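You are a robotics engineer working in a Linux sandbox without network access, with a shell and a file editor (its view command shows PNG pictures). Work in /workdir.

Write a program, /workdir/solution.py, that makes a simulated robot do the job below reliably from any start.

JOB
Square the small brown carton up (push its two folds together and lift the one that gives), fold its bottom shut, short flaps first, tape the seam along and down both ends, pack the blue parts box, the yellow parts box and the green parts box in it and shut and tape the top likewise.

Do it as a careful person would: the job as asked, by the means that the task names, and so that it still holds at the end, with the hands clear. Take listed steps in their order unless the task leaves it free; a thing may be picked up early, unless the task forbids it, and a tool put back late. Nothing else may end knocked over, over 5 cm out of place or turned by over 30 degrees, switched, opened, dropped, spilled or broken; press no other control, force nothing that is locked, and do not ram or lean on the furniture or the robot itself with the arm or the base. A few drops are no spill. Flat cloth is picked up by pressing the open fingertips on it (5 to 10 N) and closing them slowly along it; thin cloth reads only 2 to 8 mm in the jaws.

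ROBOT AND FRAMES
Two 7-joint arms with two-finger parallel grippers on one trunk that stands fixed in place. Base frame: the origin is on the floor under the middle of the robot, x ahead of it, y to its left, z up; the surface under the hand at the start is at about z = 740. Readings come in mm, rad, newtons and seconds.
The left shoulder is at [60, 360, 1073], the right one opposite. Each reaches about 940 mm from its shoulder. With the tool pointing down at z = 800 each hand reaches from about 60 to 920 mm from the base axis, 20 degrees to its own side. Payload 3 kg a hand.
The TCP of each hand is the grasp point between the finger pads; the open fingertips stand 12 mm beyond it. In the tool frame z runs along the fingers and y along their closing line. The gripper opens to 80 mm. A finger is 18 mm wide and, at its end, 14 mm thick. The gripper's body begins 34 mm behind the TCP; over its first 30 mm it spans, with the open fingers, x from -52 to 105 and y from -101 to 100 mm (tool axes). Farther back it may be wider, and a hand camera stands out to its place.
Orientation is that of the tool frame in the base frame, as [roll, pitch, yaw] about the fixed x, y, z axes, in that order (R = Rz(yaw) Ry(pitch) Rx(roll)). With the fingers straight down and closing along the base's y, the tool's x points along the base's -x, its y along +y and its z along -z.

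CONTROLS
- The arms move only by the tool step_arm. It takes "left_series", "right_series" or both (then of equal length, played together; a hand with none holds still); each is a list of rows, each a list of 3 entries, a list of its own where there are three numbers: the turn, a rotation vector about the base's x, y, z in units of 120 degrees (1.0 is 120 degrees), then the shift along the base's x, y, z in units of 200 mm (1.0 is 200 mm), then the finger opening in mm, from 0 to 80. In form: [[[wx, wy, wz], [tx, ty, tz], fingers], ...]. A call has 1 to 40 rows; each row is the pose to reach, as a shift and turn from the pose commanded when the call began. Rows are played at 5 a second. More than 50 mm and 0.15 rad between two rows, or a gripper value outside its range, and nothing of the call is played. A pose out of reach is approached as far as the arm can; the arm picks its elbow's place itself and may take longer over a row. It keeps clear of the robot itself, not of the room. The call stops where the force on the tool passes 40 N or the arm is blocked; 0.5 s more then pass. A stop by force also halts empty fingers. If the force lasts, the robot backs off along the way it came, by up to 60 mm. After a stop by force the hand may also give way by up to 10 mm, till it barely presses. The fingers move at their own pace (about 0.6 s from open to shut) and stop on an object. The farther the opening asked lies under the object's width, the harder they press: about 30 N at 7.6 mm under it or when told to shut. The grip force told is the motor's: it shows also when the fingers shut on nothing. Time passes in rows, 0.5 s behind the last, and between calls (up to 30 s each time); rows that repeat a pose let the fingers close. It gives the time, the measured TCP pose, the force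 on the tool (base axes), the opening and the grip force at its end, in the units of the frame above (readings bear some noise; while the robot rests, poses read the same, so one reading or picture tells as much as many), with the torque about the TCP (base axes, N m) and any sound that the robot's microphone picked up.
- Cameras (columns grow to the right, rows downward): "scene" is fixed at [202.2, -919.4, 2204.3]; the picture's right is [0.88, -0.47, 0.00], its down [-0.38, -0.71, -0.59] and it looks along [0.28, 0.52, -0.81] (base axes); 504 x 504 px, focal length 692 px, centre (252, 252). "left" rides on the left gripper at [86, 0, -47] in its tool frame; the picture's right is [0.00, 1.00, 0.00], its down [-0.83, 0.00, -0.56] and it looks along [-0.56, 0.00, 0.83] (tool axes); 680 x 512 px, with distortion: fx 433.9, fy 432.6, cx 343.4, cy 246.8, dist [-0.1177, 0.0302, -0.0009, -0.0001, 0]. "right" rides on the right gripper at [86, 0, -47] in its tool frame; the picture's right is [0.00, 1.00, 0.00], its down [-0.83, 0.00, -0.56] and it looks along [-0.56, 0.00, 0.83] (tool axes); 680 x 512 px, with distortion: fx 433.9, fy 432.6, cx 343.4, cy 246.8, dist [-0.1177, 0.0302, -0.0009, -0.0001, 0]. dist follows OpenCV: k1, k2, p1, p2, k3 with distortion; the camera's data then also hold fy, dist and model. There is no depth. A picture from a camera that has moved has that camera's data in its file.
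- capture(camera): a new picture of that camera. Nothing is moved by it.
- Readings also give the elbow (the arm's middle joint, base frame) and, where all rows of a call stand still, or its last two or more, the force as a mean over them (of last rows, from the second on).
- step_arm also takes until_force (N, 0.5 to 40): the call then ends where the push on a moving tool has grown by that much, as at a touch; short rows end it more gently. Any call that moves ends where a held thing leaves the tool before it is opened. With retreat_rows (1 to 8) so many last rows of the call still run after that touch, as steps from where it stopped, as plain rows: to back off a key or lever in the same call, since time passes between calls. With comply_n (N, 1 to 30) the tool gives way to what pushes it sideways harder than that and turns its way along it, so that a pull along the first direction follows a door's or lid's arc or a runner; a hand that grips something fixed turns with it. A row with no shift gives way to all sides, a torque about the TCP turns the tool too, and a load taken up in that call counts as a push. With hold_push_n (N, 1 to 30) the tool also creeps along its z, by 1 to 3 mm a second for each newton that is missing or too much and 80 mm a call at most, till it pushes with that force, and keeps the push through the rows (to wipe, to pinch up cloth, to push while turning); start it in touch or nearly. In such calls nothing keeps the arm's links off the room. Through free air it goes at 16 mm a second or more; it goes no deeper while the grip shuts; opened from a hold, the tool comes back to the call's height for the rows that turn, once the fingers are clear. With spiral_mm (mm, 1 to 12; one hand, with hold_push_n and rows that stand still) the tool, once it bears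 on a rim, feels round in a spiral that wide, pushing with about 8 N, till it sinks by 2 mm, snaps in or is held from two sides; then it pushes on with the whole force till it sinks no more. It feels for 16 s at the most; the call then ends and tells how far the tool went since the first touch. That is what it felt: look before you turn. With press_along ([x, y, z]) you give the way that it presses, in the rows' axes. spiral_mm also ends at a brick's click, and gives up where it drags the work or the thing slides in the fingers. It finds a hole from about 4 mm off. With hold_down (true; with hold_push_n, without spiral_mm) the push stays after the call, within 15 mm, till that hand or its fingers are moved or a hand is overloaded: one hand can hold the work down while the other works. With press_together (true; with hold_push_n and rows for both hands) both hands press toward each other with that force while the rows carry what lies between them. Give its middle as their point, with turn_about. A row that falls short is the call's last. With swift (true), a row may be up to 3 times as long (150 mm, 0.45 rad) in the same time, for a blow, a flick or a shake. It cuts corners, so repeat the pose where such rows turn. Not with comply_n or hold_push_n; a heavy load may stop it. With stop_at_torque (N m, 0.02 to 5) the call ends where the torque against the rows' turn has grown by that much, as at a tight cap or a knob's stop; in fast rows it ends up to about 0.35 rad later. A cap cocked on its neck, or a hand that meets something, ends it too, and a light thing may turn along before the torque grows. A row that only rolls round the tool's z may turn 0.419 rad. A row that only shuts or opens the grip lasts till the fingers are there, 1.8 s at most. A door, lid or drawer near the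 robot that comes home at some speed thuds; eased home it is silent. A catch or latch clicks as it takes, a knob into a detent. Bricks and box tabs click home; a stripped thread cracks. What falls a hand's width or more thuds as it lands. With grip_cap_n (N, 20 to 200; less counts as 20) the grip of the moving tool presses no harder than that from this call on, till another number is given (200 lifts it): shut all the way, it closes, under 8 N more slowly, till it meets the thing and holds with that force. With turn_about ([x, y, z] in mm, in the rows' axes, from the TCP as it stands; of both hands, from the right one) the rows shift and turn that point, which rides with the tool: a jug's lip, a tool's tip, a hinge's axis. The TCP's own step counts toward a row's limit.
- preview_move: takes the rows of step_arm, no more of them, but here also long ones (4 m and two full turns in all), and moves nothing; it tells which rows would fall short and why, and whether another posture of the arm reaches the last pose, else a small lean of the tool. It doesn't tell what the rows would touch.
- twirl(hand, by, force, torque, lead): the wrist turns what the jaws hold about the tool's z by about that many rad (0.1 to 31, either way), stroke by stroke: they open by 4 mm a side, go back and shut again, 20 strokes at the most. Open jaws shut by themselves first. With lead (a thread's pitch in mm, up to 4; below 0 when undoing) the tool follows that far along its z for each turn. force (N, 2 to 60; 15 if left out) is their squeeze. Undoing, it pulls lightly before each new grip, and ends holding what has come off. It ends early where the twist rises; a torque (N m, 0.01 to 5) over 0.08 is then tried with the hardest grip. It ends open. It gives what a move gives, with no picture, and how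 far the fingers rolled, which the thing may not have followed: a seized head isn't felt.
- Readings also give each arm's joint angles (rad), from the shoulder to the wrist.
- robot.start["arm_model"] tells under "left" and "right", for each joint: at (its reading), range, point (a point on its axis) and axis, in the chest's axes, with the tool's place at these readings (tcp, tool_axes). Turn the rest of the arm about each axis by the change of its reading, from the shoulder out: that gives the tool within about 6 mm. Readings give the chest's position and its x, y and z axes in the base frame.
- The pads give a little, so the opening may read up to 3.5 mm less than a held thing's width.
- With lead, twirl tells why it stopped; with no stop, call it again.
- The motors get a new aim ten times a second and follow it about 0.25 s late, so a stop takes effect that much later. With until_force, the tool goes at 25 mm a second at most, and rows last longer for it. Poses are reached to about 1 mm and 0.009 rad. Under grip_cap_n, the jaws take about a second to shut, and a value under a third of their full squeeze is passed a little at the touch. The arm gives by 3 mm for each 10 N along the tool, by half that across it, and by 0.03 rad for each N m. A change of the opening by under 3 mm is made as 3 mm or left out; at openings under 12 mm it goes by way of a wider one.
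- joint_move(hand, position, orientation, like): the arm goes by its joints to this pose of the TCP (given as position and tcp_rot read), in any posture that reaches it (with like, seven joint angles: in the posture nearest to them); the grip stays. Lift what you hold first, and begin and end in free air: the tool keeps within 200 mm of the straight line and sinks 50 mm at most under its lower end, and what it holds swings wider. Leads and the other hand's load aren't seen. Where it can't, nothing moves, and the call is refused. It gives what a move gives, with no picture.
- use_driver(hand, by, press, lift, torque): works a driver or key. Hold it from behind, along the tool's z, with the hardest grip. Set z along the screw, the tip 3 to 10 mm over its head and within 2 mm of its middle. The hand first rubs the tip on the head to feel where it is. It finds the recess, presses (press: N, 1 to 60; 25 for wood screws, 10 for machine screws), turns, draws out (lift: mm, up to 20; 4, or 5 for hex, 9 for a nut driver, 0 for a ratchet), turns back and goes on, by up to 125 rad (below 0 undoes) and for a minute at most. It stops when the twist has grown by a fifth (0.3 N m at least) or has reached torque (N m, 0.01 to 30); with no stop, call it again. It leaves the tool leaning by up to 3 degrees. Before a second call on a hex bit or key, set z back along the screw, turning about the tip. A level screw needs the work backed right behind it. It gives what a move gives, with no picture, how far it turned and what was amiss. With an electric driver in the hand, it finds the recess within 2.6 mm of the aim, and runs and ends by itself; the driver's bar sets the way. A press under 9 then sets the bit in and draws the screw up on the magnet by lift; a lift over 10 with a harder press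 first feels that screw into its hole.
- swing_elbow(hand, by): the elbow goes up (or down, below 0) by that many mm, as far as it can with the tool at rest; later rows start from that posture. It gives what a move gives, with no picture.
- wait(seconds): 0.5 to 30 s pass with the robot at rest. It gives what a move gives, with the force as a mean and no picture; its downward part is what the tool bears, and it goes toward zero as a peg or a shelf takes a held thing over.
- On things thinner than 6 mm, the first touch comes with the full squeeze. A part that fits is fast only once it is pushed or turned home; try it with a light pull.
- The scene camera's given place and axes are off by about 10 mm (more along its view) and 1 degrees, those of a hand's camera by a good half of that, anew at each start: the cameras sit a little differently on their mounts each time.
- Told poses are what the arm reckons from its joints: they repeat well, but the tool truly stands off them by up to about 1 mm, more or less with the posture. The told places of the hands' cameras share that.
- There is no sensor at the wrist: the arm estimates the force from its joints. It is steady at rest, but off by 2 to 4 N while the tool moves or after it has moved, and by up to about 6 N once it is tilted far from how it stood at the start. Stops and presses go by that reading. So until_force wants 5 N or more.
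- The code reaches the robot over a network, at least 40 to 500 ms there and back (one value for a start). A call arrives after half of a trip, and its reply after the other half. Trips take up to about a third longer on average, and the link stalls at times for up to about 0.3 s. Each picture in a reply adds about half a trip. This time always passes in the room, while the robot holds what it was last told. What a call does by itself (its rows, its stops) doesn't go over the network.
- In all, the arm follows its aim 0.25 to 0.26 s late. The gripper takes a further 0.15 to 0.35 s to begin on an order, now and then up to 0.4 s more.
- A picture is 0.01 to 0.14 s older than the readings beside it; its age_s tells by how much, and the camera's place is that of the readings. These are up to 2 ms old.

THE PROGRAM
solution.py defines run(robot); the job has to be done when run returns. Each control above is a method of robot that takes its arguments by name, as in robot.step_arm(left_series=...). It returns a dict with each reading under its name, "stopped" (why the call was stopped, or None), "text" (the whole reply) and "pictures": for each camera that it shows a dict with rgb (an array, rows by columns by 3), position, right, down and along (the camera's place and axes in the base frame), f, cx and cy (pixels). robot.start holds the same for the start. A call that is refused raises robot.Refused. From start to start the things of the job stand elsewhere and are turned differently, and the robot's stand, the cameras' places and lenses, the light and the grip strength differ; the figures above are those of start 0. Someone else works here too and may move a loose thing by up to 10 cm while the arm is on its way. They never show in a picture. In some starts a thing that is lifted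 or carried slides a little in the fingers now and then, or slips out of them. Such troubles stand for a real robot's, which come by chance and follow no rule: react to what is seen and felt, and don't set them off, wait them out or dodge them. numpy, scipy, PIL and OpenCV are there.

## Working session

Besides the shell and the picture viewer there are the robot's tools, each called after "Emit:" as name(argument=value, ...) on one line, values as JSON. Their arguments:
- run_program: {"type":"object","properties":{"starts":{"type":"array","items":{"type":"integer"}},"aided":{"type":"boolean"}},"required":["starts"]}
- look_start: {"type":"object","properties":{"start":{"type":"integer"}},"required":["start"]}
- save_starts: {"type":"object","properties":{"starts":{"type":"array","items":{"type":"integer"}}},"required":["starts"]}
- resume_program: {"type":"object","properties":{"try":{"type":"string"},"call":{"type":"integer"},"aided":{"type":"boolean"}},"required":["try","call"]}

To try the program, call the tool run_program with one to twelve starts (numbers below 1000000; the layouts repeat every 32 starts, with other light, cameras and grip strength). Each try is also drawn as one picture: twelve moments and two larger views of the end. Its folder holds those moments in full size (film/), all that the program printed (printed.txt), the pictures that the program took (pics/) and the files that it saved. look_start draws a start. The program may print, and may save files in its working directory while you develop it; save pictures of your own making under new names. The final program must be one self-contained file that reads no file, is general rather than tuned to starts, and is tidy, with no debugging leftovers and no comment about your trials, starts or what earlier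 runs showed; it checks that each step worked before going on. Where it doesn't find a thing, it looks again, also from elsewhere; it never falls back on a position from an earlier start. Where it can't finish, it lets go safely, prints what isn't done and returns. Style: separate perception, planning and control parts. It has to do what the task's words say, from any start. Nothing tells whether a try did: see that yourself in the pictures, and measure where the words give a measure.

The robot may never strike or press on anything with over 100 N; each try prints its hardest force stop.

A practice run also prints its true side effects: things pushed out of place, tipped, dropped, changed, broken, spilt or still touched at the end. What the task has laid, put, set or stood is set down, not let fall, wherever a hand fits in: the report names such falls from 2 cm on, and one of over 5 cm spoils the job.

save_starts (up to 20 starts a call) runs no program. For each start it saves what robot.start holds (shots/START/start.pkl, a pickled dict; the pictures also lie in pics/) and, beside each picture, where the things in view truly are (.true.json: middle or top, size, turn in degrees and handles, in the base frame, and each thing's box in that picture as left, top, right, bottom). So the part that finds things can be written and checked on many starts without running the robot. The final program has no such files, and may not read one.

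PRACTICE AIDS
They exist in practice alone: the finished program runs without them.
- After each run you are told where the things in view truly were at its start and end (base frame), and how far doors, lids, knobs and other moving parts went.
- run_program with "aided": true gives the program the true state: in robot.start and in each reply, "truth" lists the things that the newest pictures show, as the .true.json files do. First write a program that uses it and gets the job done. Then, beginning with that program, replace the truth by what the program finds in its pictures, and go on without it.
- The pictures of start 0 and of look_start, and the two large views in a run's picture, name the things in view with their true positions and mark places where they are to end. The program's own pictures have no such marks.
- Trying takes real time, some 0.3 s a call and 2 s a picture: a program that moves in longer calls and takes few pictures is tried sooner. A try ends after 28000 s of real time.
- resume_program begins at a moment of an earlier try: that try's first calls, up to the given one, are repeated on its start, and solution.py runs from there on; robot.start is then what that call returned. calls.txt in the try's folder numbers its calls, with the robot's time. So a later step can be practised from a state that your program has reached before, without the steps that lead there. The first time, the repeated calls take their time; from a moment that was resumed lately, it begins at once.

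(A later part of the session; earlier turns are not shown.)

```bash
cd /workdir; cat src/4_plan.py
```

```text
# ======================================================================================
# Planning
# ======================================================================================

SHOULDERS = {'left': vec(60, 360, 0), 'right': vec(60, -360, 0)}
UPRIGHT_REACH, LEANING_REACH = 778.0, 912.0
STATION_XY, STATION_YAW = (670.0, -210.0), 80.0
PARKED = {'left': Pose((480, 380, 1080), spin=-20), 'right': Pose((450, -560, 1080))}
PARKED_JOINTS = {'left': (0.0, -0.39, -0.04, 2.46, -0.02, 1.08, -0.38), 'right': (-0.47, -0.34, 0.0, 2.41, 0.0, 1.07, -0.47)}


# Poses of the left and the right hand from which the whole table is seen, and shifts of them for another look.
SURVEY = [(Pose((500, 110, 1080)), Pose((500, -260, 1080))),
          (Pose((560, 40, 1030), spin=25), Pose((520, -520, 1080), spin=10)),
          (Pose((520, 280, 1070), spin=-30), Pose((600, -340, 1040), spin=-50)),
          (Pose((640, 240, 1060), spin=-85), Pose((650, -520, 1060), spin=75)),
          (Pose.leaning((690, 170, 1040), -30, 15, -140), Pose.leaning((720, -420, 1040), 20, 15, 135)),
          (Pose.leaning((690, 90, 1050), 0, 34, -180), Pose.leaning((690, -300, 1050), 0, 34, 180))]
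SURVEY_SHIFTS = (vec(0, 0, 0), vec(-30, -90, 30), vec(-10, 90, 10))


def station(rim, opening=88, flaps=(0, 0, 0, 0)):
    return Carton((*STATION_XY, rim), STATION_YAW, opening, flaps)


def headroom(carton):
    """The height from which on a hand, and a parts box in it, pass over the carton."""
    if carton.p[2] == TABLE:
        return TABLE + 160 + 90 * sin(carton.opening)
    return carton.p[2] + 155


# The gun as discs (middle, radius, height), and where the right hand comes near it (x, y, height of its underside).
GUN_DISCS = [(GUN_HUB, 58, 54), (vec(178, -33, 0), 16, 54)] + [(x * X, 10, 43) for x in range(-114, 14, 12)]
SQUARING_ZONES = [((-95, 115), (-345, -280), 50), ((-20, 40), (-422, -345), 45), ((-30, 50), (-335, -290), 0)]
CLAMP_ZONES = [((-200, -80), (-35, 35), 20)]


def gun_room(gun, frame, zones):
    """How much room the lying gun leaves to some zones of a frame."""
    gaps = []
    for (middle, radius, height), (x, y, underside) in itertools.product(GUN_DISCS, zones):
        if height > underside:
            spot, (low, high) = frame.local(gun.points(middle))[:2], np.transpose([x, y])
            gaps.append(np.linalg.norm(spot - np.clip(spot, low, high)) - radius)
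    return min(gaps)


def gun_in_reach(gun):
    """The place nearest to the gun's at which the right hand can take it from straight above."""
    out = (gun.p - SHOULDERS['right']) * (1, 1, 0)
    excess = np.linalg.norm(out) - UPRIGHT_REACH
    return gun if excess < 0 else Frame(gun.p - (excess + 14) * unit(out), gun.yaw)


def gun_rest(home):
    """Where to keep the gun while it is still needed: near its home, in reach, and out of the way of turning the carton over."""
    places = [gun_in_reach(Frame(home.p - aside * Y, home.yaw)) for aside in range(0, 121, 15)]
    return next((place for place in places if gun_room(place, station(RIM_UPRIGHT), CLAMP_ZONES) > 15), places[-1])


def squaring_place(flat, gun):
    """Where the flat carton has to lie: its bottom flaps out over the table's edge, its right fold clear of the gun."""
    hinge = flat.points((-WALL_HEIGHT / 2, LEFT_FOLD, 0))[0]
    if 570 < hinge < 600 and abs(flat.yaw) < 7 and -310 < flat.p[1] < 20 and gun_room(gun, flat, SQUARING_ZONES) > 7:
        return flat
    places = [Frame((588 + WALL_HEIGHT / 2, y, TABLE), 0) for y in range(-300, 11, 10)]
    return min(places, key=lambda place: abs(place.p[1] - flat.p[1]) + 20 * max(16 - gun_room(gun, place, SQUARING_ZONES), 0))


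def beyond(start, goal, extra):
    """A frame a little past the goal, to make up for what the arm and the fingertips give."""
    return Frame(goal.p + extra * unit(goal.p - start.p), goal.yaw + 0.4 * extra * np.clip(goal.yaw - start.yaw, -1, 1))


def slide_pose(flat, above):
    """The right hand's pose with its open fingers on the middle of the flat carton."""
    return flat.pose((0, -85, 13.3 + above), by=TIP)


def squaring_pose(flat, angle):
    """The right hand's pose that keeps the right fold pressed in while the tube is open by `angle`."""
    inward = np.interp(angle, [2, 8, 12, 30, 41, 60, 90], [15, 15, 11, 11, 6, 5, 5])
    down = np.interp(angle, [2, 41, 90], [3.3, 4, 7])
    return flat.pose((10, -131 - SHORT_WALL * cos(angle) + inward, 18.9 + SHORT_WALL * sin(angle) - down), spin=90)


def stop_pose(flat, angle):
    """The left hand's pose that backs the left fold, giving room to the rising wall."""
    room = max(0, np.interp(angle, [60, 90], [43, 48]) - 49 / np.tan(np.radians(angle)))
    return flat.pose((-10, LEFT_FOLD + 6 + room, np.interp(angle, [50, 60], [13.4, 15])), -90, 1.5, -90)


def prop_pose(lying, angle, clear=0.0):
    """The left hand's pose that folds the lying tube's left bottom flap in by `angle`."""
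    hinge = vec(-WALL_HEIGHT / 2, HALF_LENGTH, 61)
    face = hinge + 60 * vec(-cos(angle), -sin(angle), 0) + clear * vec(-sin(angle), cos(angle), 0)
    return lying.pose(face + 14 * Y, 0, 86, -180, by=TIP)


def pinch_pose(centre, pitch, yaw, back=0.0):
    """The left hand's pose on the back bottom flap of a tube that is pitched from standing to lying."""
    grasp = vec(HALF_WIDTH, 50, WALL_HEIGHT / 2 + LONG_HINGE + FLAP - 23 + back)
    return Pose.leaning(centre + turn(yaw * Z) @ turn(-pitch * Y) @ grasp, yaw, pitch, yaw - 90)


def watch_pose(carton, hand):
    """A pose from which the hand's camera sees the standing carton's flaps and one of its long walls."""
    return carton.pose((280, 20, 210), -180, 70, 0) if hand == 'left' else carton.pose((-135, 0, 265), 0, 55, -180)


def short_flap_pose(carton, end, angle, above=0.0):
    """The right hand's pose with its shut fingers on the edge of a short flap."""
    if angle <= 90:
        reach = FLAP + above - np.interp(angle, [15, 40, 60], [4, 1, 0])
        along, up = reach * sin(angle), reach * cos(angle) + CARD / 2 * sin(angle)
    else:
        along, up = (FLAP - 14) * sin(angle) + 14, (FLAP - 14) * cos(angle) + CARD / 2
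    return carton.pose((-25, end * (HALF_LENGTH - along), up), 0, 10, -180, by=TIP_FAR_SIDE)


def short_hold_pose(carton, up):
    """The right hand's pose with an open finger on each short flap, leaning clear of the left long flap."""
    return carton.pose((-11, 0, up + CARD / 2), 0, 28, -180, by=TIP_FAR_SIDE)


def long_flap_pose(carton, side, angle, above=0.0):
    """The left hand's pose with its shut fingers on the edge of a long flap, at the near end."""
    reach = FLAP + above - np.interp(angle, [15, 40, 60], [5, 2, 0])
    across = HALF_WIDTH - (reach - 4) * sin(angle)
    up = LONG_HINGE + reach * cos(angle) + CARD / 2 * sin(angle)
    return carton.pose((side * across, 95, up), -90, 70, -270, by=TIP_FAR_SIDE)


def long_hold_pose(carton, up):
    """The left hand's pose with an open finger on each long flap, at the near end."""
    return carton.pose((0, 88, up + LONG_HINGE + CARD / 2), -90, 70, -270, by=TIP_FAR_SIDE)


def side_hold_pose(carton, up):
    """The left hand's pose on the shut left flap, beside the way of the gun."""
    return carton.pose((62, 30, up + LONG_HINGE + CARD / 2), -180, 55, -180, by=TIP_CAMERA_SIDE)


# The roller's way: its middle along the seam and up, and the slope of the gun's handle. It leads
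# up the far wall, along the seam and down the near wall, and swings wide of the two corners.
# On the walls it goes ever deeper, which keeps the push up as the handle turns in the jaws.
GUN_WAITS = Pose((580, -500, 1000))
TAPE_START = (-158, -62, 86)
UP_FAR_WALL = [(-128, -62, 86), (-121, -34, 86), (-116, -6, 86)]
OVER_FAR_CORNER = [(-134, -1, 87), (-134, 14, 89), (-126, 22, 90), (-114, 22, 90), (-114, 15, 90)]
SEAM_MIDDLE, SEAM_END = (0, 15, 90), (121, 15, 90)
OVER_NEAR_CORNER = [(131, 21, 88), (144, 19, 80), (146, 10, 45), (144, -2, 30)]
DOWN_NEAR_WALL = [(130, -4, 22), (127, -30, 22), (124, -54, 22)]
TEAR_OFF = [(160, -56, 45), (215, -40, 72)]


SEAM_SPOTS = np.array([(0, y, LONG_HINGE + CARD) for y in range(-110, 111, 10)], float)


def tail_spots(end):
    return np.array([(0, end * (HALF_LENGTH + CARD / 2), -down) for down in range(8, 33, 3)], float)


def tail_view_way(carton, end):
    """The right hand's way to where its camera sees the tape on an end wall."""
    if end > 0:
        return [Pose((600, -400, 1100), spin=20), Pose((470, -220, 1080)), Pose.leaning(vec(*carton.points((0, HALF_LENGTH, 0))[:2], carton.p[2]) + (-80, -30, 50), 0, 25, 0)]
    return [Pose((640, -420, 1100), spin=20), Pose((780, -400, 1050), spin=120), Pose.leaning((835, -380, carton.p[2] + 60), 110, 15, 125)]


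def gun_way(carton, marks):
    """The right hand's poses that take the gun's roller through these marks."""
    spots = [vec(*marks[0])]
    for a, b in zip(np.array(marks, float), np.array(marks[1:], float)):
        count = int(np.ceil(max(np.linalg.norm(b[:2] - a[:2]) / (4 if max(a[1], b[1]) < 10 else 7), abs(b[2] - a[2]) / 4)))
        spots += list(np.linspace(a, b, count + 1)[1:])
    return [carton.pose((0, along, up), 0, 90, -90 - slope, by=ROLLER) for along, up, slope in spots]


CLAMP_DEPTH, CLAMP_LEAN, CLAMP_SQUEEZE = 75.0, 78.0, 9.0


def clamp_poses(centre, yaw, rolled, clear, lean):
    """Both hands' poses on the long walls of a carton that has been rolled over by `rolled`.

    Leaning hands bear on the upper edges of their fingertips.
    """
    frame, wall = Frame(centre, yaw), HALF_WIDTH + CARD / 2 + clear
    by, up = (TIP, 0) if lean == 90 else (TIP_CAMERA_SIDE if rolled > 90 else TIP_FAR_SIDE, 9)
    return {'left': frame.pose((wall, 0, up), -180, lean, -180 + rolled, by=by),
            'right': frame.pose((-wall, 0, up), 0, lean, -rolled, by=by)}


def together(steps):
    return {hand: [step[hand] for step in steps] for hand in HANDS}


GRASP_DEPTH, GRASP_OFFSET = 7.0, 7.0
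HAND_MIDDLE = 26.5


def grasp_pose(box, spin, above=0.0):
    return Pose(box.p + (box.size[2] - GRASP_DEPTH + above) * Z - GRASP_OFFSET * vec(-cos(spin), -sin(spin), 0), spin=spin)


# How far along the seam, and with what roll, the hand gets to either end of the carton that it
# nearly fills. Rolled toward the far end, the forearm would soon meet the near flap.
PACKING = {1: (26.0, 14.0), -1: (-18.0, -3.0), 0: (0.0, 2.0)}


def packing_pose(carton, height, along, roll):
    """The right hand's pose in the open carton; `height` is over the table."""
    return carton.pose((HAND_MIDDLE, along, TABLE + height - carton.p[2]), 90, roll, 0)


def inside_view_pose(carton):
    return carton.pose((50, 0, 215), 180, 18, 0)


def drag_pose(hand, box, point, above):
    """A pose with the shut fingers on top of a box that is taken to `point`, leaning as far as it takes to reach the box."""
    out = (box.p - SHOULDERS[hand])[:2]
    lean, nearer = np.interp(np.hypot(*out), [740, 880], [8, 42]), np.clip(np.hypot(*out) - 876, 0, 19)
    frame = Frame(point + (box.size[2] + above) * Z, heading(out))
    return frame.pose((-nearer, 0, 0), 0, lean, -180 if hand == 'left' else 180, by=TIP_FAR_SIDE)


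MIDDLE_SPIN = {'left': -59.0, 'right': 59.0}
STEP_COSTS = vec(0, 1, 2, 5, 6)
HAND_OUTLINE = np.array([(x, side * y, 0) for x, y in ((-105, 30), (-70, 30), (-29, 102), (29, 102), (52, 45), (0, 60))
                         for side in (1, -1)], float) + GRASP_OFFSET * X
LEANING_OUTLINE = np.array([(x, y, 0) for x in (-220, -140, -60, 20) for y in (-102, 0, 102)], float)
FINGER_MARKS = np.array([(x, side * y, 0) for x in (-16, 0, 16) for y in (35, 46) for side in (1, -1)], float)


class Room:
    """How far places on the table are from a set of outlines."""

    def __init__(self, outlines, taken=None):
        self.distance = map_distances(outlines, taken)

    def around(self, places, yaws, shape):
        """The room left round the points of a shape that is put at each place with each yaw."""
        c, s = cos(yaws)[..., None], sin(yaws)[..., None]
        turned = np.stack([c * shape[:, 0] - s * shape[:, 1], s * shape[:, 0] + c * shape[:, 1]], -1)
        cells = np.clip(map_cells(places[..., None, :2] + turned), 0, np.subtract(MAP_SHAPE, 1))
        return self.distance[cells[..., 0], cells[..., 1]].min(-1)


class BoxPlanner:
    """Finds the fewest drags and lifts that get the parts boxes to where the hands can take them.

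    `lying` and `standing` are the outlines of what is low and what is tall on the table now,
    `needed` those of the room that later steps need, and `later` that of the carton to be packed.
    """

    def __init__(self, clutter, lying, standing, needed, later):
        behind, brink = rectangle((905, 1200), 900), rectangle((0, BRINK), 900)
        self.clutter, self.fixed = clutter, [*lying, *standing, brink]
        self.tall, self.tall_later = Room([*standing, behind]), Room([later, behind])
        self.upright, self.upright_later = Room(standing), Room([later])
        self.needed, self.known = Room(needed), {}
        self.places = np.array([(x, y, TABLE) for x in range(584, 880, 12) for y in range(-150, 340, 12)], float)

    def spins(self, hand, places, yaws, tall):
        """The spin with which the hand can take a box from above; not a number where it cannot."""
        out = places - SHOULDERS[hand]
        middle = heading(out) + MIDDLE_SPIN[hand]
        first = middle + wrap(yaws - middle, 180)
        spins = np.full(np.shape(first), np.nan)
        for spin in (first - np.copysign(180, first - middle), first):
            fits = (abs(spin - middle) < 148) & (tall.around(places, spin, HAND_OUTLINE) > 10)
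            spins = np.where(fits & (np.hypot(out[..., 0], out[..., 1]) < UPRIGHT_REACH), spin, spins)
        return spins

    @staticmethod
    def reaches(hand, places, upright):
        """Whether the hand, leaning away from its shoulder, gets on top of a box at each place."""
        out = places - SHOULDERS[hand]
        return (np.hypot(out[..., 0], out[..., 1]) < LEANING_REACH) & (upright.around(places, heading(out), LEANING_OUTLINE) > 8)

    def steps_left(self, places, yaws, size):
        """How many more moves a box at each place needs before the right hand can pack it; over 2 if it cannot stay there."""
        can = lambda hand, tall: ~np.isnan(self.spins(hand, places, yaws, tall))
        aside = self.needed.around(places, yaws, over_rectangle(*size[:2] / 2)) > 4
        return np.select([aside & can('right', self.tall_later), aside & can('left', self.tall_later),
                          aside & self.reaches('left', places, self.upright_later),
                          can('left', self.tall) | can('right', self.tall)], [0, 1, 2, 3], 4)

    def room(self, boxes, colour):
        clutter = self.clutter & (Room([boxes[colour].outline()]).distance > 6)
        return Room(self.fixed + [box.outline() for other, box in boxes.items() if other != colour], clutter)

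    def fingers_fit(self, boxes, colour):
        box = boxes[colour]
        others = Room([other.outline() for name, other in boxes.items() if name != colour], self.clutter)
        return others.around(box.p, np.array(box.yaw), FINGER_MARKS) > 4

    def need(self, boxes, colour):
        box = boxes[colour]
        steps = int(self.steps_left(box.p, np.array(box.yaw), box.size))
        return steps if self.fingers_fit(boxes, colour) else max(steps, 2)

    def prospects(self, yaw, size):
        """For a box with this yaw at each of the places: the steps left, and the hands that can put it there."""
        key = round(yaw), size[1]
            yaws = np.full(len(self.places), yaw)
            shifted = [self.places + 8 * way for way in (X, -X, Y, -Y)]
            self.known[key] = (np.max([self.steps_left(places, yaws, size) for places in shifted], 0),
                               {hand: ~np.isnan(self.spins(hand, self.places, yaws, self.tall)) for hand in HANDS})

    def some_move(self, boxes, colour, liking):
        """The best move of one box, as (cost, kind, hand, the box afterwards), given a liking for one direction."""
        box, room, places = boxes[colour], self.room(boxes, colour), self.places
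        outline = over_rectangle(*box.size[:2] / 2)
        reach = lambda hand, p: np.linalg.norm((p - SHOULDERS[hand])[..., :2], axis=-1)
        takers = [hand for hand in HANDS if not np.isnan(self.spins(hand, box.p, np.array(box.yaw), self.tall))]
        options = []
        if takers and self.fingers_fit(boxes, colour):
            options += [('lift', hand, yaw, self.prospects(yaw, box.size)[1][hand])
                       for hand in takers for yaw in np.arange(0.0, 180, 30)]
        else:
            way = box.p + np.linspace(0.1, 1, 8)[:, None, None] * (places - box.p)
            squeeze = min(9, room.around(box.p, np.array(box.yaw), outline) - 3)
            free = room.around(way, np.array(box.yaw), outline).min(0) > max(squeeze, 1)
            options += [('drag', hand, box.yaw, free & (reach(hand, places) < max(reach(hand, box.p), 860)) & self.reaches(hand, places, self.upright))
                        for hand in HANDS if self.reaches(hand, box.p, self.upright)]
        found = []
        for kind, hand, yaw, fits in options:
            gaps = room.around(places, np.array(yaw), outline)
            cost = np.where(fits & (gaps > 11), np.interp(gaps, [11, 25, 45], [1.9, 1.25, 1]), np.inf)
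            cramped = room.around(places, np.array(yaw), FINGER_MARKS) < 8
            rank = cost + STEP_COSTS[self.prospects(yaw, box.size)[0]] + cramped + (places - box.p) @ liking
            best = rank.argmin()
            found.append((rank[best], (cost[best], kind, hand, Box(places[best], yaw, box.size))))
        rank, move = min(found, key=lambda entry: entry[0], default=(np.inf, None))
        return move if np.isfinite(rank) else None

    def plan(self, boxes, allowed):
        """Moves, as (colour, kind, hand, box), after which no box needs more steps than it is allowed."""
        dice, best, least = np.random.default_rng(0), None, 18.0
        for attempt in range(400):
            state, moves, spent = dict(boxes), [], 0.0
            for _ in range(12):
                needs = {colour: self.need(state, colour) for colour in state}
                over = [colour for colour, most in allowed.items() if needs[colour] > most]
                if not over and spent + 0.9 * sum(needs.values()) < least:
                    best, least = moves, spent + 0.9 * sum(needs.values())
                if not over or spent + len(over) > least:
                    break
                colour = dice.choice(over if dice.random() < 0.65 else list(state))
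                move = self.some_move(state, colour, np.append(dice.normal(0, dice.choice([1 / 300, 1 / 60]), 2), 0))
                if move:
                    state[colour], spent = move[3], spent + move[0]
                    moves.append((colour, *move[1:]))
            if best is not None and attempt >= 20 * len(best):
                break
        if best is None:
            raise Trouble('there is no way to get the parts boxes within reach')
        return best


def footprint(carton, margin):
    return carton.points(rectangle(HALF_WIDTH + margin, HALF_LENGTH + margin))


def clamp_room(carton):
    """The room beside the carton that the left hand needs to turn it over."""
    return carton.points(rectangle((HALF_WIDTH + 35, HALF_WIDTH + 112), 36))


def clearing_planner(clutter, flat, place):
    """The planner for the time when the carton still lies flat, and is to be squared up at `place`."""
    outline, carton = rectangle(138, (RIGHT_FOLD, LEFT_FOLD)), station(RIM_BOTTOM_UP)
    needed = [hull(flat.points(outline), place.points(outline)), place.points(rectangle((-250, 25), (0, 190))),
              place.points(rectangle((0, 150), (0, 150))), footprint(carton, 30), clamp_room(carton.moved((-5, -14, 0)))]
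    return BoxPlanner(clutter, [flat.points(outline)], [], needed, footprint(carton, 8))


def turning_planner(clutter, carton):
    goal = station(RIM_UPRIGHT)
    needed = [clamp_room(carton), hull(footprint(carton, 15), footprint(goal, 15))]
    return BoxPlanner(clutter, [], [footprint(carton, 4)], needed, footprint(goal, 8))


def packing_planner(clutter, carton):
    return BoxPlanner(clutter, [], [footprint(carton, 4)], [], footprint(carton, 4))
```

```bash
cd /workdir; sed -n 1,310p src/5_job.py
```

```text
# ======================================================================================
# The job
# ======================================================================================

SHUT = dict.fromkeys(range(4), 90)
PATIENCE, MOST_STEPS = 12, 90


class Job:
    """Does whichever step the carton's state calls for. Each step ends with a look at what it has done."""

    def __init__(self, robot):
        self.arms = Arms(robot)
        self.eyes = Eyes(robot, self.arms)
        self.carton = self.gun = self.gun_home = self.clutter = None
        self.boxes, self.taped = dict.fromkeys(COLOURS), set()
        self.unsure = True
        self.put_down = None

    def run(self):
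        troubles = 0
        for _ in range(MOST_STEPS):
            step = self.next_step()
            if step is None or troubles == PATIENCE:
                break
            try:
                step()
            except Trouble as trouble:
                print(f'Trouble in {step.__name__}: {trouble}.')
                troubles += 1
                self.let_go()
        self.let_go()
        left = self.not_done()
        print('Not done: ' + '; '.join(left) + '.' if left else 'Done.')

    def next_step(self):
        if self.unsure:
            return self.look_round
        rim, flaps = self.carton.p[2], self.carton.flaps
        if rim == TABLE:
            return self.square_up if self.carton.opening < 65 else self.stand_up
        if rim == RIM_UPRIGHT and self.boxes:
            return self.pack
        if rim in self.taped:
            return self.turn_over if rim == RIM_BOTTOM_UP else None if self.gun_is_home() else self.return_gun
        if min(flaps[1::2]) < 52 and max(flaps[::2]) < 25:
            return self.fold_short
        return self.fold_long if min(flaps[::2]) < 25 else self.tape_seam

    def not_done(self):
        squared = self.carton is not None and self.carton.opening > 65
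        steps = {'squaring the carton up': squared, 'shutting and taping its bottom': RIM_BOTTOM_UP in self.taped,
                 **{f'packing the {colour} parts box': colour not in self.boxes for colour in COLOURS},
                 'shutting and taping its top': RIM_UPRIGHT in self.taped, 'putting the tape gun back': self.gun_is_home()}
        return [step for step, done in steps.items() if not done]

    def let_go(self):
        """Put down what is held and take both hands out of the way."""
        arms, put_down = self.arms, self.put_down
        self.put_down, self.unsure = None, True
        for action in [put_down] * bool(put_down) + [lambda hand=hand: self.withdraw(hand) for hand in HANDS[::-1]]:
            try:
                action()
            except Trouble as trouble:
                print(f'Trouble in letting go: {trouble}.')

    def withdraw(self, hand):
        here = self.arms.aim[hand]
        if here.p[2] < self.headroom():
            on_top = self.carton is not None and TABLE < self.carton.p[2] < here.p[2] + 15
            self.arms.move(**{hand: here + 50 * (Z if on_top else -here.R[:, 2])}, step=15)
        self.park(hand)

    # ---- Getting about ----

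    def headroom(self):
        return headroom(self.carton) if self.carton else TABLE + 160

    def high_way(self, hand, pose):
        here = self.arms.aim[hand]
        return [here + max(self.headroom() - here.p[2], 0) * Z, pose + max(self.headroom() - pose.p[2], 0) * Z, pose]

    def park(self, *hands):
        arms = self.arms
        away = [hand for hand in hands if np.linalg.norm(arms.aim[hand].p - PARKED[hand].p) > 10]
        if away:
            arms.move(**{hand: self.high_way(hand, PARKED[hand]) for hand in away})
        for hand in away:
            arms.take_posture(hand, PARKED_JOINTS[hand])

    def hover(self, hand, pose):
        """Bring a hand over its work by a high way, with the other one parked."""
        self.park(HANDS[1 - HANDS.index(hand)])
        self.arms.move(**{hand: self.high_way(hand, pose)})

    def turned_like(self, hand, pose):
        here = self.arms.aim[hand]
        return abs(here.spin - pose.spin) < 30 and np.linalg.norm(here.swing - pose.swing) < 50

    # ---- Looking ----

    def look_round(self):
        """Find all things anew, from further places if need be."""
        views, raised = [], 0 if self.carton is None else 80
        for shift in SURVEY_SHIFTS:
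            for left, right in SURVEY:
                self.arms.move(left=left + (shift + raised * Z), right=right + (shift + raised * Z), rest=1)
                views += self.eyes.look(*HANDS)
            views = self.eyes.checked(views)
            carton, gun = find_carton(views, self.carton, RIM_BOTTOM_UP in self.taped), fit_gun(views, self.gun)
            if carton and carton.p[2] == RIM_UPRIGHT and self.boxes:
                self.carton = carton
                self.hover('right', inside_view_pose(carton))
                self.look_inside()
            boxes = {colour: fit_box(views, colour, box) for colour, box in self.boxes.items()}
            missing = [name for name, thing in {'carton': carton, 'tape gun': gun, **boxes}.items() if thing is None]
            if not missing:
                break
        else:
            raise Trouble('not found: ' + ', '.join(missing))
        self.carton, self.gun, self.boxes, self.unsure = carton, gun, boxes, False
        if self.clutter is None:
            known = [carton_model(TABLE)(*carton_values(carton))] + [box_blocks(box.size, *box.p[:2], box.yaw) for box in boxes.values()]
            self.clutter, self.gun_home = map_clutter(views, np.concatenate(known)), gun
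        self.park(*HANDS)

    def look_inside(self):
        """Strike the parts boxes that lie in the carton off those that are still to be packed."""
        views = self.eyes.look('right')
        self.boxes = {colour: box for colour, box in self.boxes.items() if not lies_in(views, colour, self.carton)}

    def see_carton(self, *hands, guess=None, load=()):
        carton = fit_carton(self.eyes.look(*hands, load=load), guess or self.carton)[1]
        if carton is None:
            raise Trouble('the carton is not as it should be')
        self.carton = carton
        return carton

    def check_carton(self, *hands):
        if not carton_stays(self.eyes.look(*hands), self.carton):
            raise Trouble('the carton has moved')

    def watch(self, *hands):
        """Bring hands to where their cameras see the standing carton."""
        ways = {}
        for hand in hands:
            pose = watch_pose(self.carton, hand)
            if self.turned_like(hand, pose):
                ways[hand] = self.high_way(hand, pose)[::2]
            else:
                self.park(hand)
                ways[hand] = [Pose((560, 230, 1130), spin=-20), pose] if hand == 'left' else [pose]
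        self.arms.move(**ways)

    def see_box(self, hand, colour):
        """Look at a parts box again. True if it lies where it was taken to be."""
        box = self.boxes[colour]
        found = fit_box(self.eyes.look(hand), colour, box)
        if found is None:
            self.arms.move(**{hand: self.arms.aim[hand] + 170 * Z})
            found = fit_box(self.eyes.look(hand), colour, box)
        if found is None:
            raise Trouble(f'the {colour} parts box is not where it was')
        self.boxes[colour] = found
        return np.linalg.norm(found.p - box.p) < 10 and abs(wrap(found.yaw - box.yaw, 180)) < 12 and found.size is box.size

    # ---- Squaring up ----

    def square_up(self):
        for extra in (6, 8, 11, 15, 20):
            place = squaring_place(self.carton, self.gun)
            self.arrange(clearing_planner(self.clutter, self.carton, place), dict.fromkeys(COLOURS, 2))
            self.park(*HANDS)
            if place is self.carton:
                self.push_folds()
                return self.prop()
            self.slide_carton(place, extra)
        raise Trouble('the flat carton does not slide into place')

    def slide_carton(self, place, extra):
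        arms, flat = self.arms, self.carton
        arms.move(left=Pose((500, flat.p[1] + 190, 1040), spin=-30), right=[80, slide_pose(flat, 250)])
        flat = self.see_carton(*HANDS)
        arms.move(right=slide_pose(flat, 25))
        self.check_carton('left')
        arms.move(right=slide_pose(flat, 10))
        arms.move(right=slide_pose(flat, -6), step=6, rest=1, touching=True)
        arms.move(right=slide_pose(beyond(flat, place, extra), -6), step=10, swing=2, rest=1, touching=True)
        arms.move(right=[slide_pose(place, 5), slide_pose(place, 250)])
        self.see_carton(*HANDS, guess=Carton(place.p, place.yaw, flat.opening))

    def push_folds(self):
        """Push the two folds together and lift the right one, which gives."""
        arms, flat = self.arms, self.carton
        wide = lambda above: {'left': stop_pose(flat, flat.opening) + (11 * flat.R[:, 1] + above * Z),
                              'right': squaring_pose(flat, flat.opening) + (-26 * flat.R[:, 1] + above * Z)}
        arms.move(left=[12, wide(110)['left']], right=[30, wide(110)['right']])
        flat = self.see_carton(*HANDS)
        arms.move(**wide(30), step=20)
        self.check_carton(*HANDS)
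        arms.move(**wide(8), step=11)
        arms.move(**wide(0), step=2.5)
        arms.move(left=stop_pose(flat, flat.opening), right=squaring_pose(flat, flat.opening), step=4, rest=2, touching=True)
        angles = [angle for angle in (3, 4, 5, 6.5, 8, 10, 12, *range(15, 94, 3), 95, 92, 89.5) if angle > flat.opening]
        arms.move(left=[stop_pose(flat, angle) for angle in angles], right=[squaring_pose(flat, angle) for angle in angles], touching=True)

    def prop(self):
        """Bend one short flap in while the right hand holds the tube square, so that it stays open."""
        arms, lying = self.arms, Carton(self.carton.p, self.carton.yaw, 89)
        arms.move(left=[lying.pose((-20, 200, 130), spin=-90), 0, lying.pose((-130, 200, 200), 20, 50, -130),
                        lying.pose((-230, 90, 190), 0, 86, -180)])
        self.carton = lying
        lying = self.see_carton('left')
        arms.move(left=[prop_pose(lying, 0, 15) + vec(-50, 0, 60), prop_pose(lying, 0, 15)])
        arms.move(left=[prop_pose(lying, angle, -3) for angle in range(0, 91, 6)], step=6, rest=2, touching=True)
        arms.move(left=[prop_pose(lying, 60, 10), prop_pose(lying, 30, 25), lying.pose((-200, 80, 70), 0, 86, -180),
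                        lying.pose((-230, 50, 190), 0, 88, -180)], step=20)
        corner = arms.aim['right']
        arms.move(right=[corner + 9 * Z, corner + vec(0, -15, 45)], step=5)
        arms.move(right=[80, lying.pose((-60, -220, 330), spin=55)])
        self.see_carton(*HANDS, guess=Carton(lying.p, lying.yaw, 85, (0, 42, 0, 0)))

    def stand_up(self):
        """Take the lying tube by its upper bottom flap and stand it on its top flaps."""
        arms, lying = self.arms, self.carton
        centre, yaw = lying.points((0, -SHORT_WALL / 2 * cos(lying.opening), HALF_WIDTH + CARD / 2)), lying.yaw
        arms.move(left=[40, lying.pose((-230, 50, 190), 0, 88, -180), pinch_pose(centre, 90, yaw, 50)],
                  right=lying.pose((-60, -220, 330), spin=55))
        self.check_carton('right')
        arms.move(left=pinch_pose(centre, 90, yaw), step=15)
        self.put_down = lambda: self.release_flap()
        if not 1.5 < arms.grip('left', 0) < 7:
            raise Trouble('the flap is not in the fingers')
        self.park('right')
        goal = station(RIM_BOTTOM_UP, 82, lying.flaps)
        aloft, middle = vec(560, -190, 935), goal.p - WALL_HEIGHT / 2 * Z
        way = [pinch_pose(centre + 70 * Z, 90, yaw), pinch_pose(aloft, 90, yaw)]
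        way += [pinch_pose(aloft, 90 * (1 - t), yaw + (goal.yaw - yaw) * t) for t in np.linspace(0, 1, 22)]
        arms.move(left=way + [pinch_pose(middle + 50 * Z, 0, goal.yaw)], step=20)
        self.carton = goal
        arms.move(left=pinch_pose(middle + 28 * Z, 0, goal.yaw), step=8)
        self.release_flap()
        self.watch(*HANDS)
        self.see_carton(*HANDS)

    def release_flap(self):
        arms, self.put_down = self.arms, None
        if arms.gap('left') > 1.5:
            arms.move(left=arms.aim['left'] + -45 * Z, step=3, touching=True, until_force=5)
        arms.grip('left', 30)
        arms.move(left=arms.aim['left'] + -50 * arms.aim['left'].R[:, 2])

    # ---- Folding ----

    def fold_short(self):
        """Bend a short flap well past shut, since it springs back."""
        arms, carton = self.arms, self.carton
        end = -1 if carton.flaps[SHORT_FLAP[-1]] < 52 else 1
        self.watch(*HANDS)
        arms.move(right=[0, short_flap_pose(carton, end, 0, 70), short_flap_pose(carton, end, 0, 15)])
        self.check_carton('left')
        arms.move(right=short_flap_pose(carton, end, 0), step=5, rest=1, touching=True)
        arms.move(right=[short_flap_pose(carton, end, angle) for angle in range(4, 121, 4)], rest=2, touching=True)
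        arms.move(right=arms.aim['right'] + 140 * Z, step=15)
        arms.opening['right'] = 80
        self.watch(*HANDS)
        self.see_carton(*HANDS, guess=carton.with_flaps({SHORT_FLAP[end]: 75}))

    def bring_left(self, pose):
        """Bring the left hand to a pose over the carton's near end."""
        if not self.turned_like('left', pose):
            self.park('left')
            self.arms.move(left=[Pose((490, 120, 1100), spin=-20), Pose.leaning((470, 0, 1100), 20, 45, -120),
                                 long_flap_pose(self.carton, 1, 0, 40) + 70 * self.carton.R[:, 1]])
        self.arms.move(left=pose)

    def fold_long(self):
        """Bend a long flap shut; the first one while the right hand holds the short flaps down."""
        arms, carton = self.arms, self.carton
        side = 1 if carton.flaps[LONG_FLAP[1]] < 25 else -1
        out, bend = side * carton.R[:, 0], lambda first, last: [long_flap_pose(carton, side, a) for a in range(first, last + 1, 3)]
        self.watch('right')
        arms.opening['left'] = 0
        self.bring_left(long_flap_pose(carton, side, 0, 35))
        self.check_carton('right')
        if side == 1:
            arms.move(right=[80, short_hold_pose(carton, 110)])
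            arms.move(right=short_hold_pose(carton, -2), step=10, rest=1, touching=True)
        arms.move(left=long_flap_pose(carton, side, 0, 15))
        arms.move(left=long_flap_pose(carton, side, 0), step=5, rest=1, touching=True)
        arms.move(left=bend(3, 60), rest=1, touching=True)
        if side == 1:
            arms.move(right=[short_hold_pose(carton, 20) + -8 * out, short_hold_pose(carton, 130) + -20 * out], step=12)
        arms.move(left=bend(63, 90), rest=2, touching=True)
        pressed = arms.aim['left']
        arms.move(left=[pressed + (45 * Z + 15 * out), pressed + (110 * Z + 15 * out)], step=15)
        self.watch('right')
        self.see_carton(*HANDS, guess=carton.with_flaps({LONG_FLAP[side]: 42, 1: 80, 3: 80}))

    # ---- Taping ----

    def tape_seam(self):
        arms, carton = self.arms, self.carton
        self.watch('right')
        arms.opening['left'] = 80
        self.bring_left(long_hold_pose(carton, 100))
        arms.move(left=long_hold_pose(carton, 75))
        arms.move(left=long_hold_pose(carton, -13), step=6, rest=2, touching=True)
```

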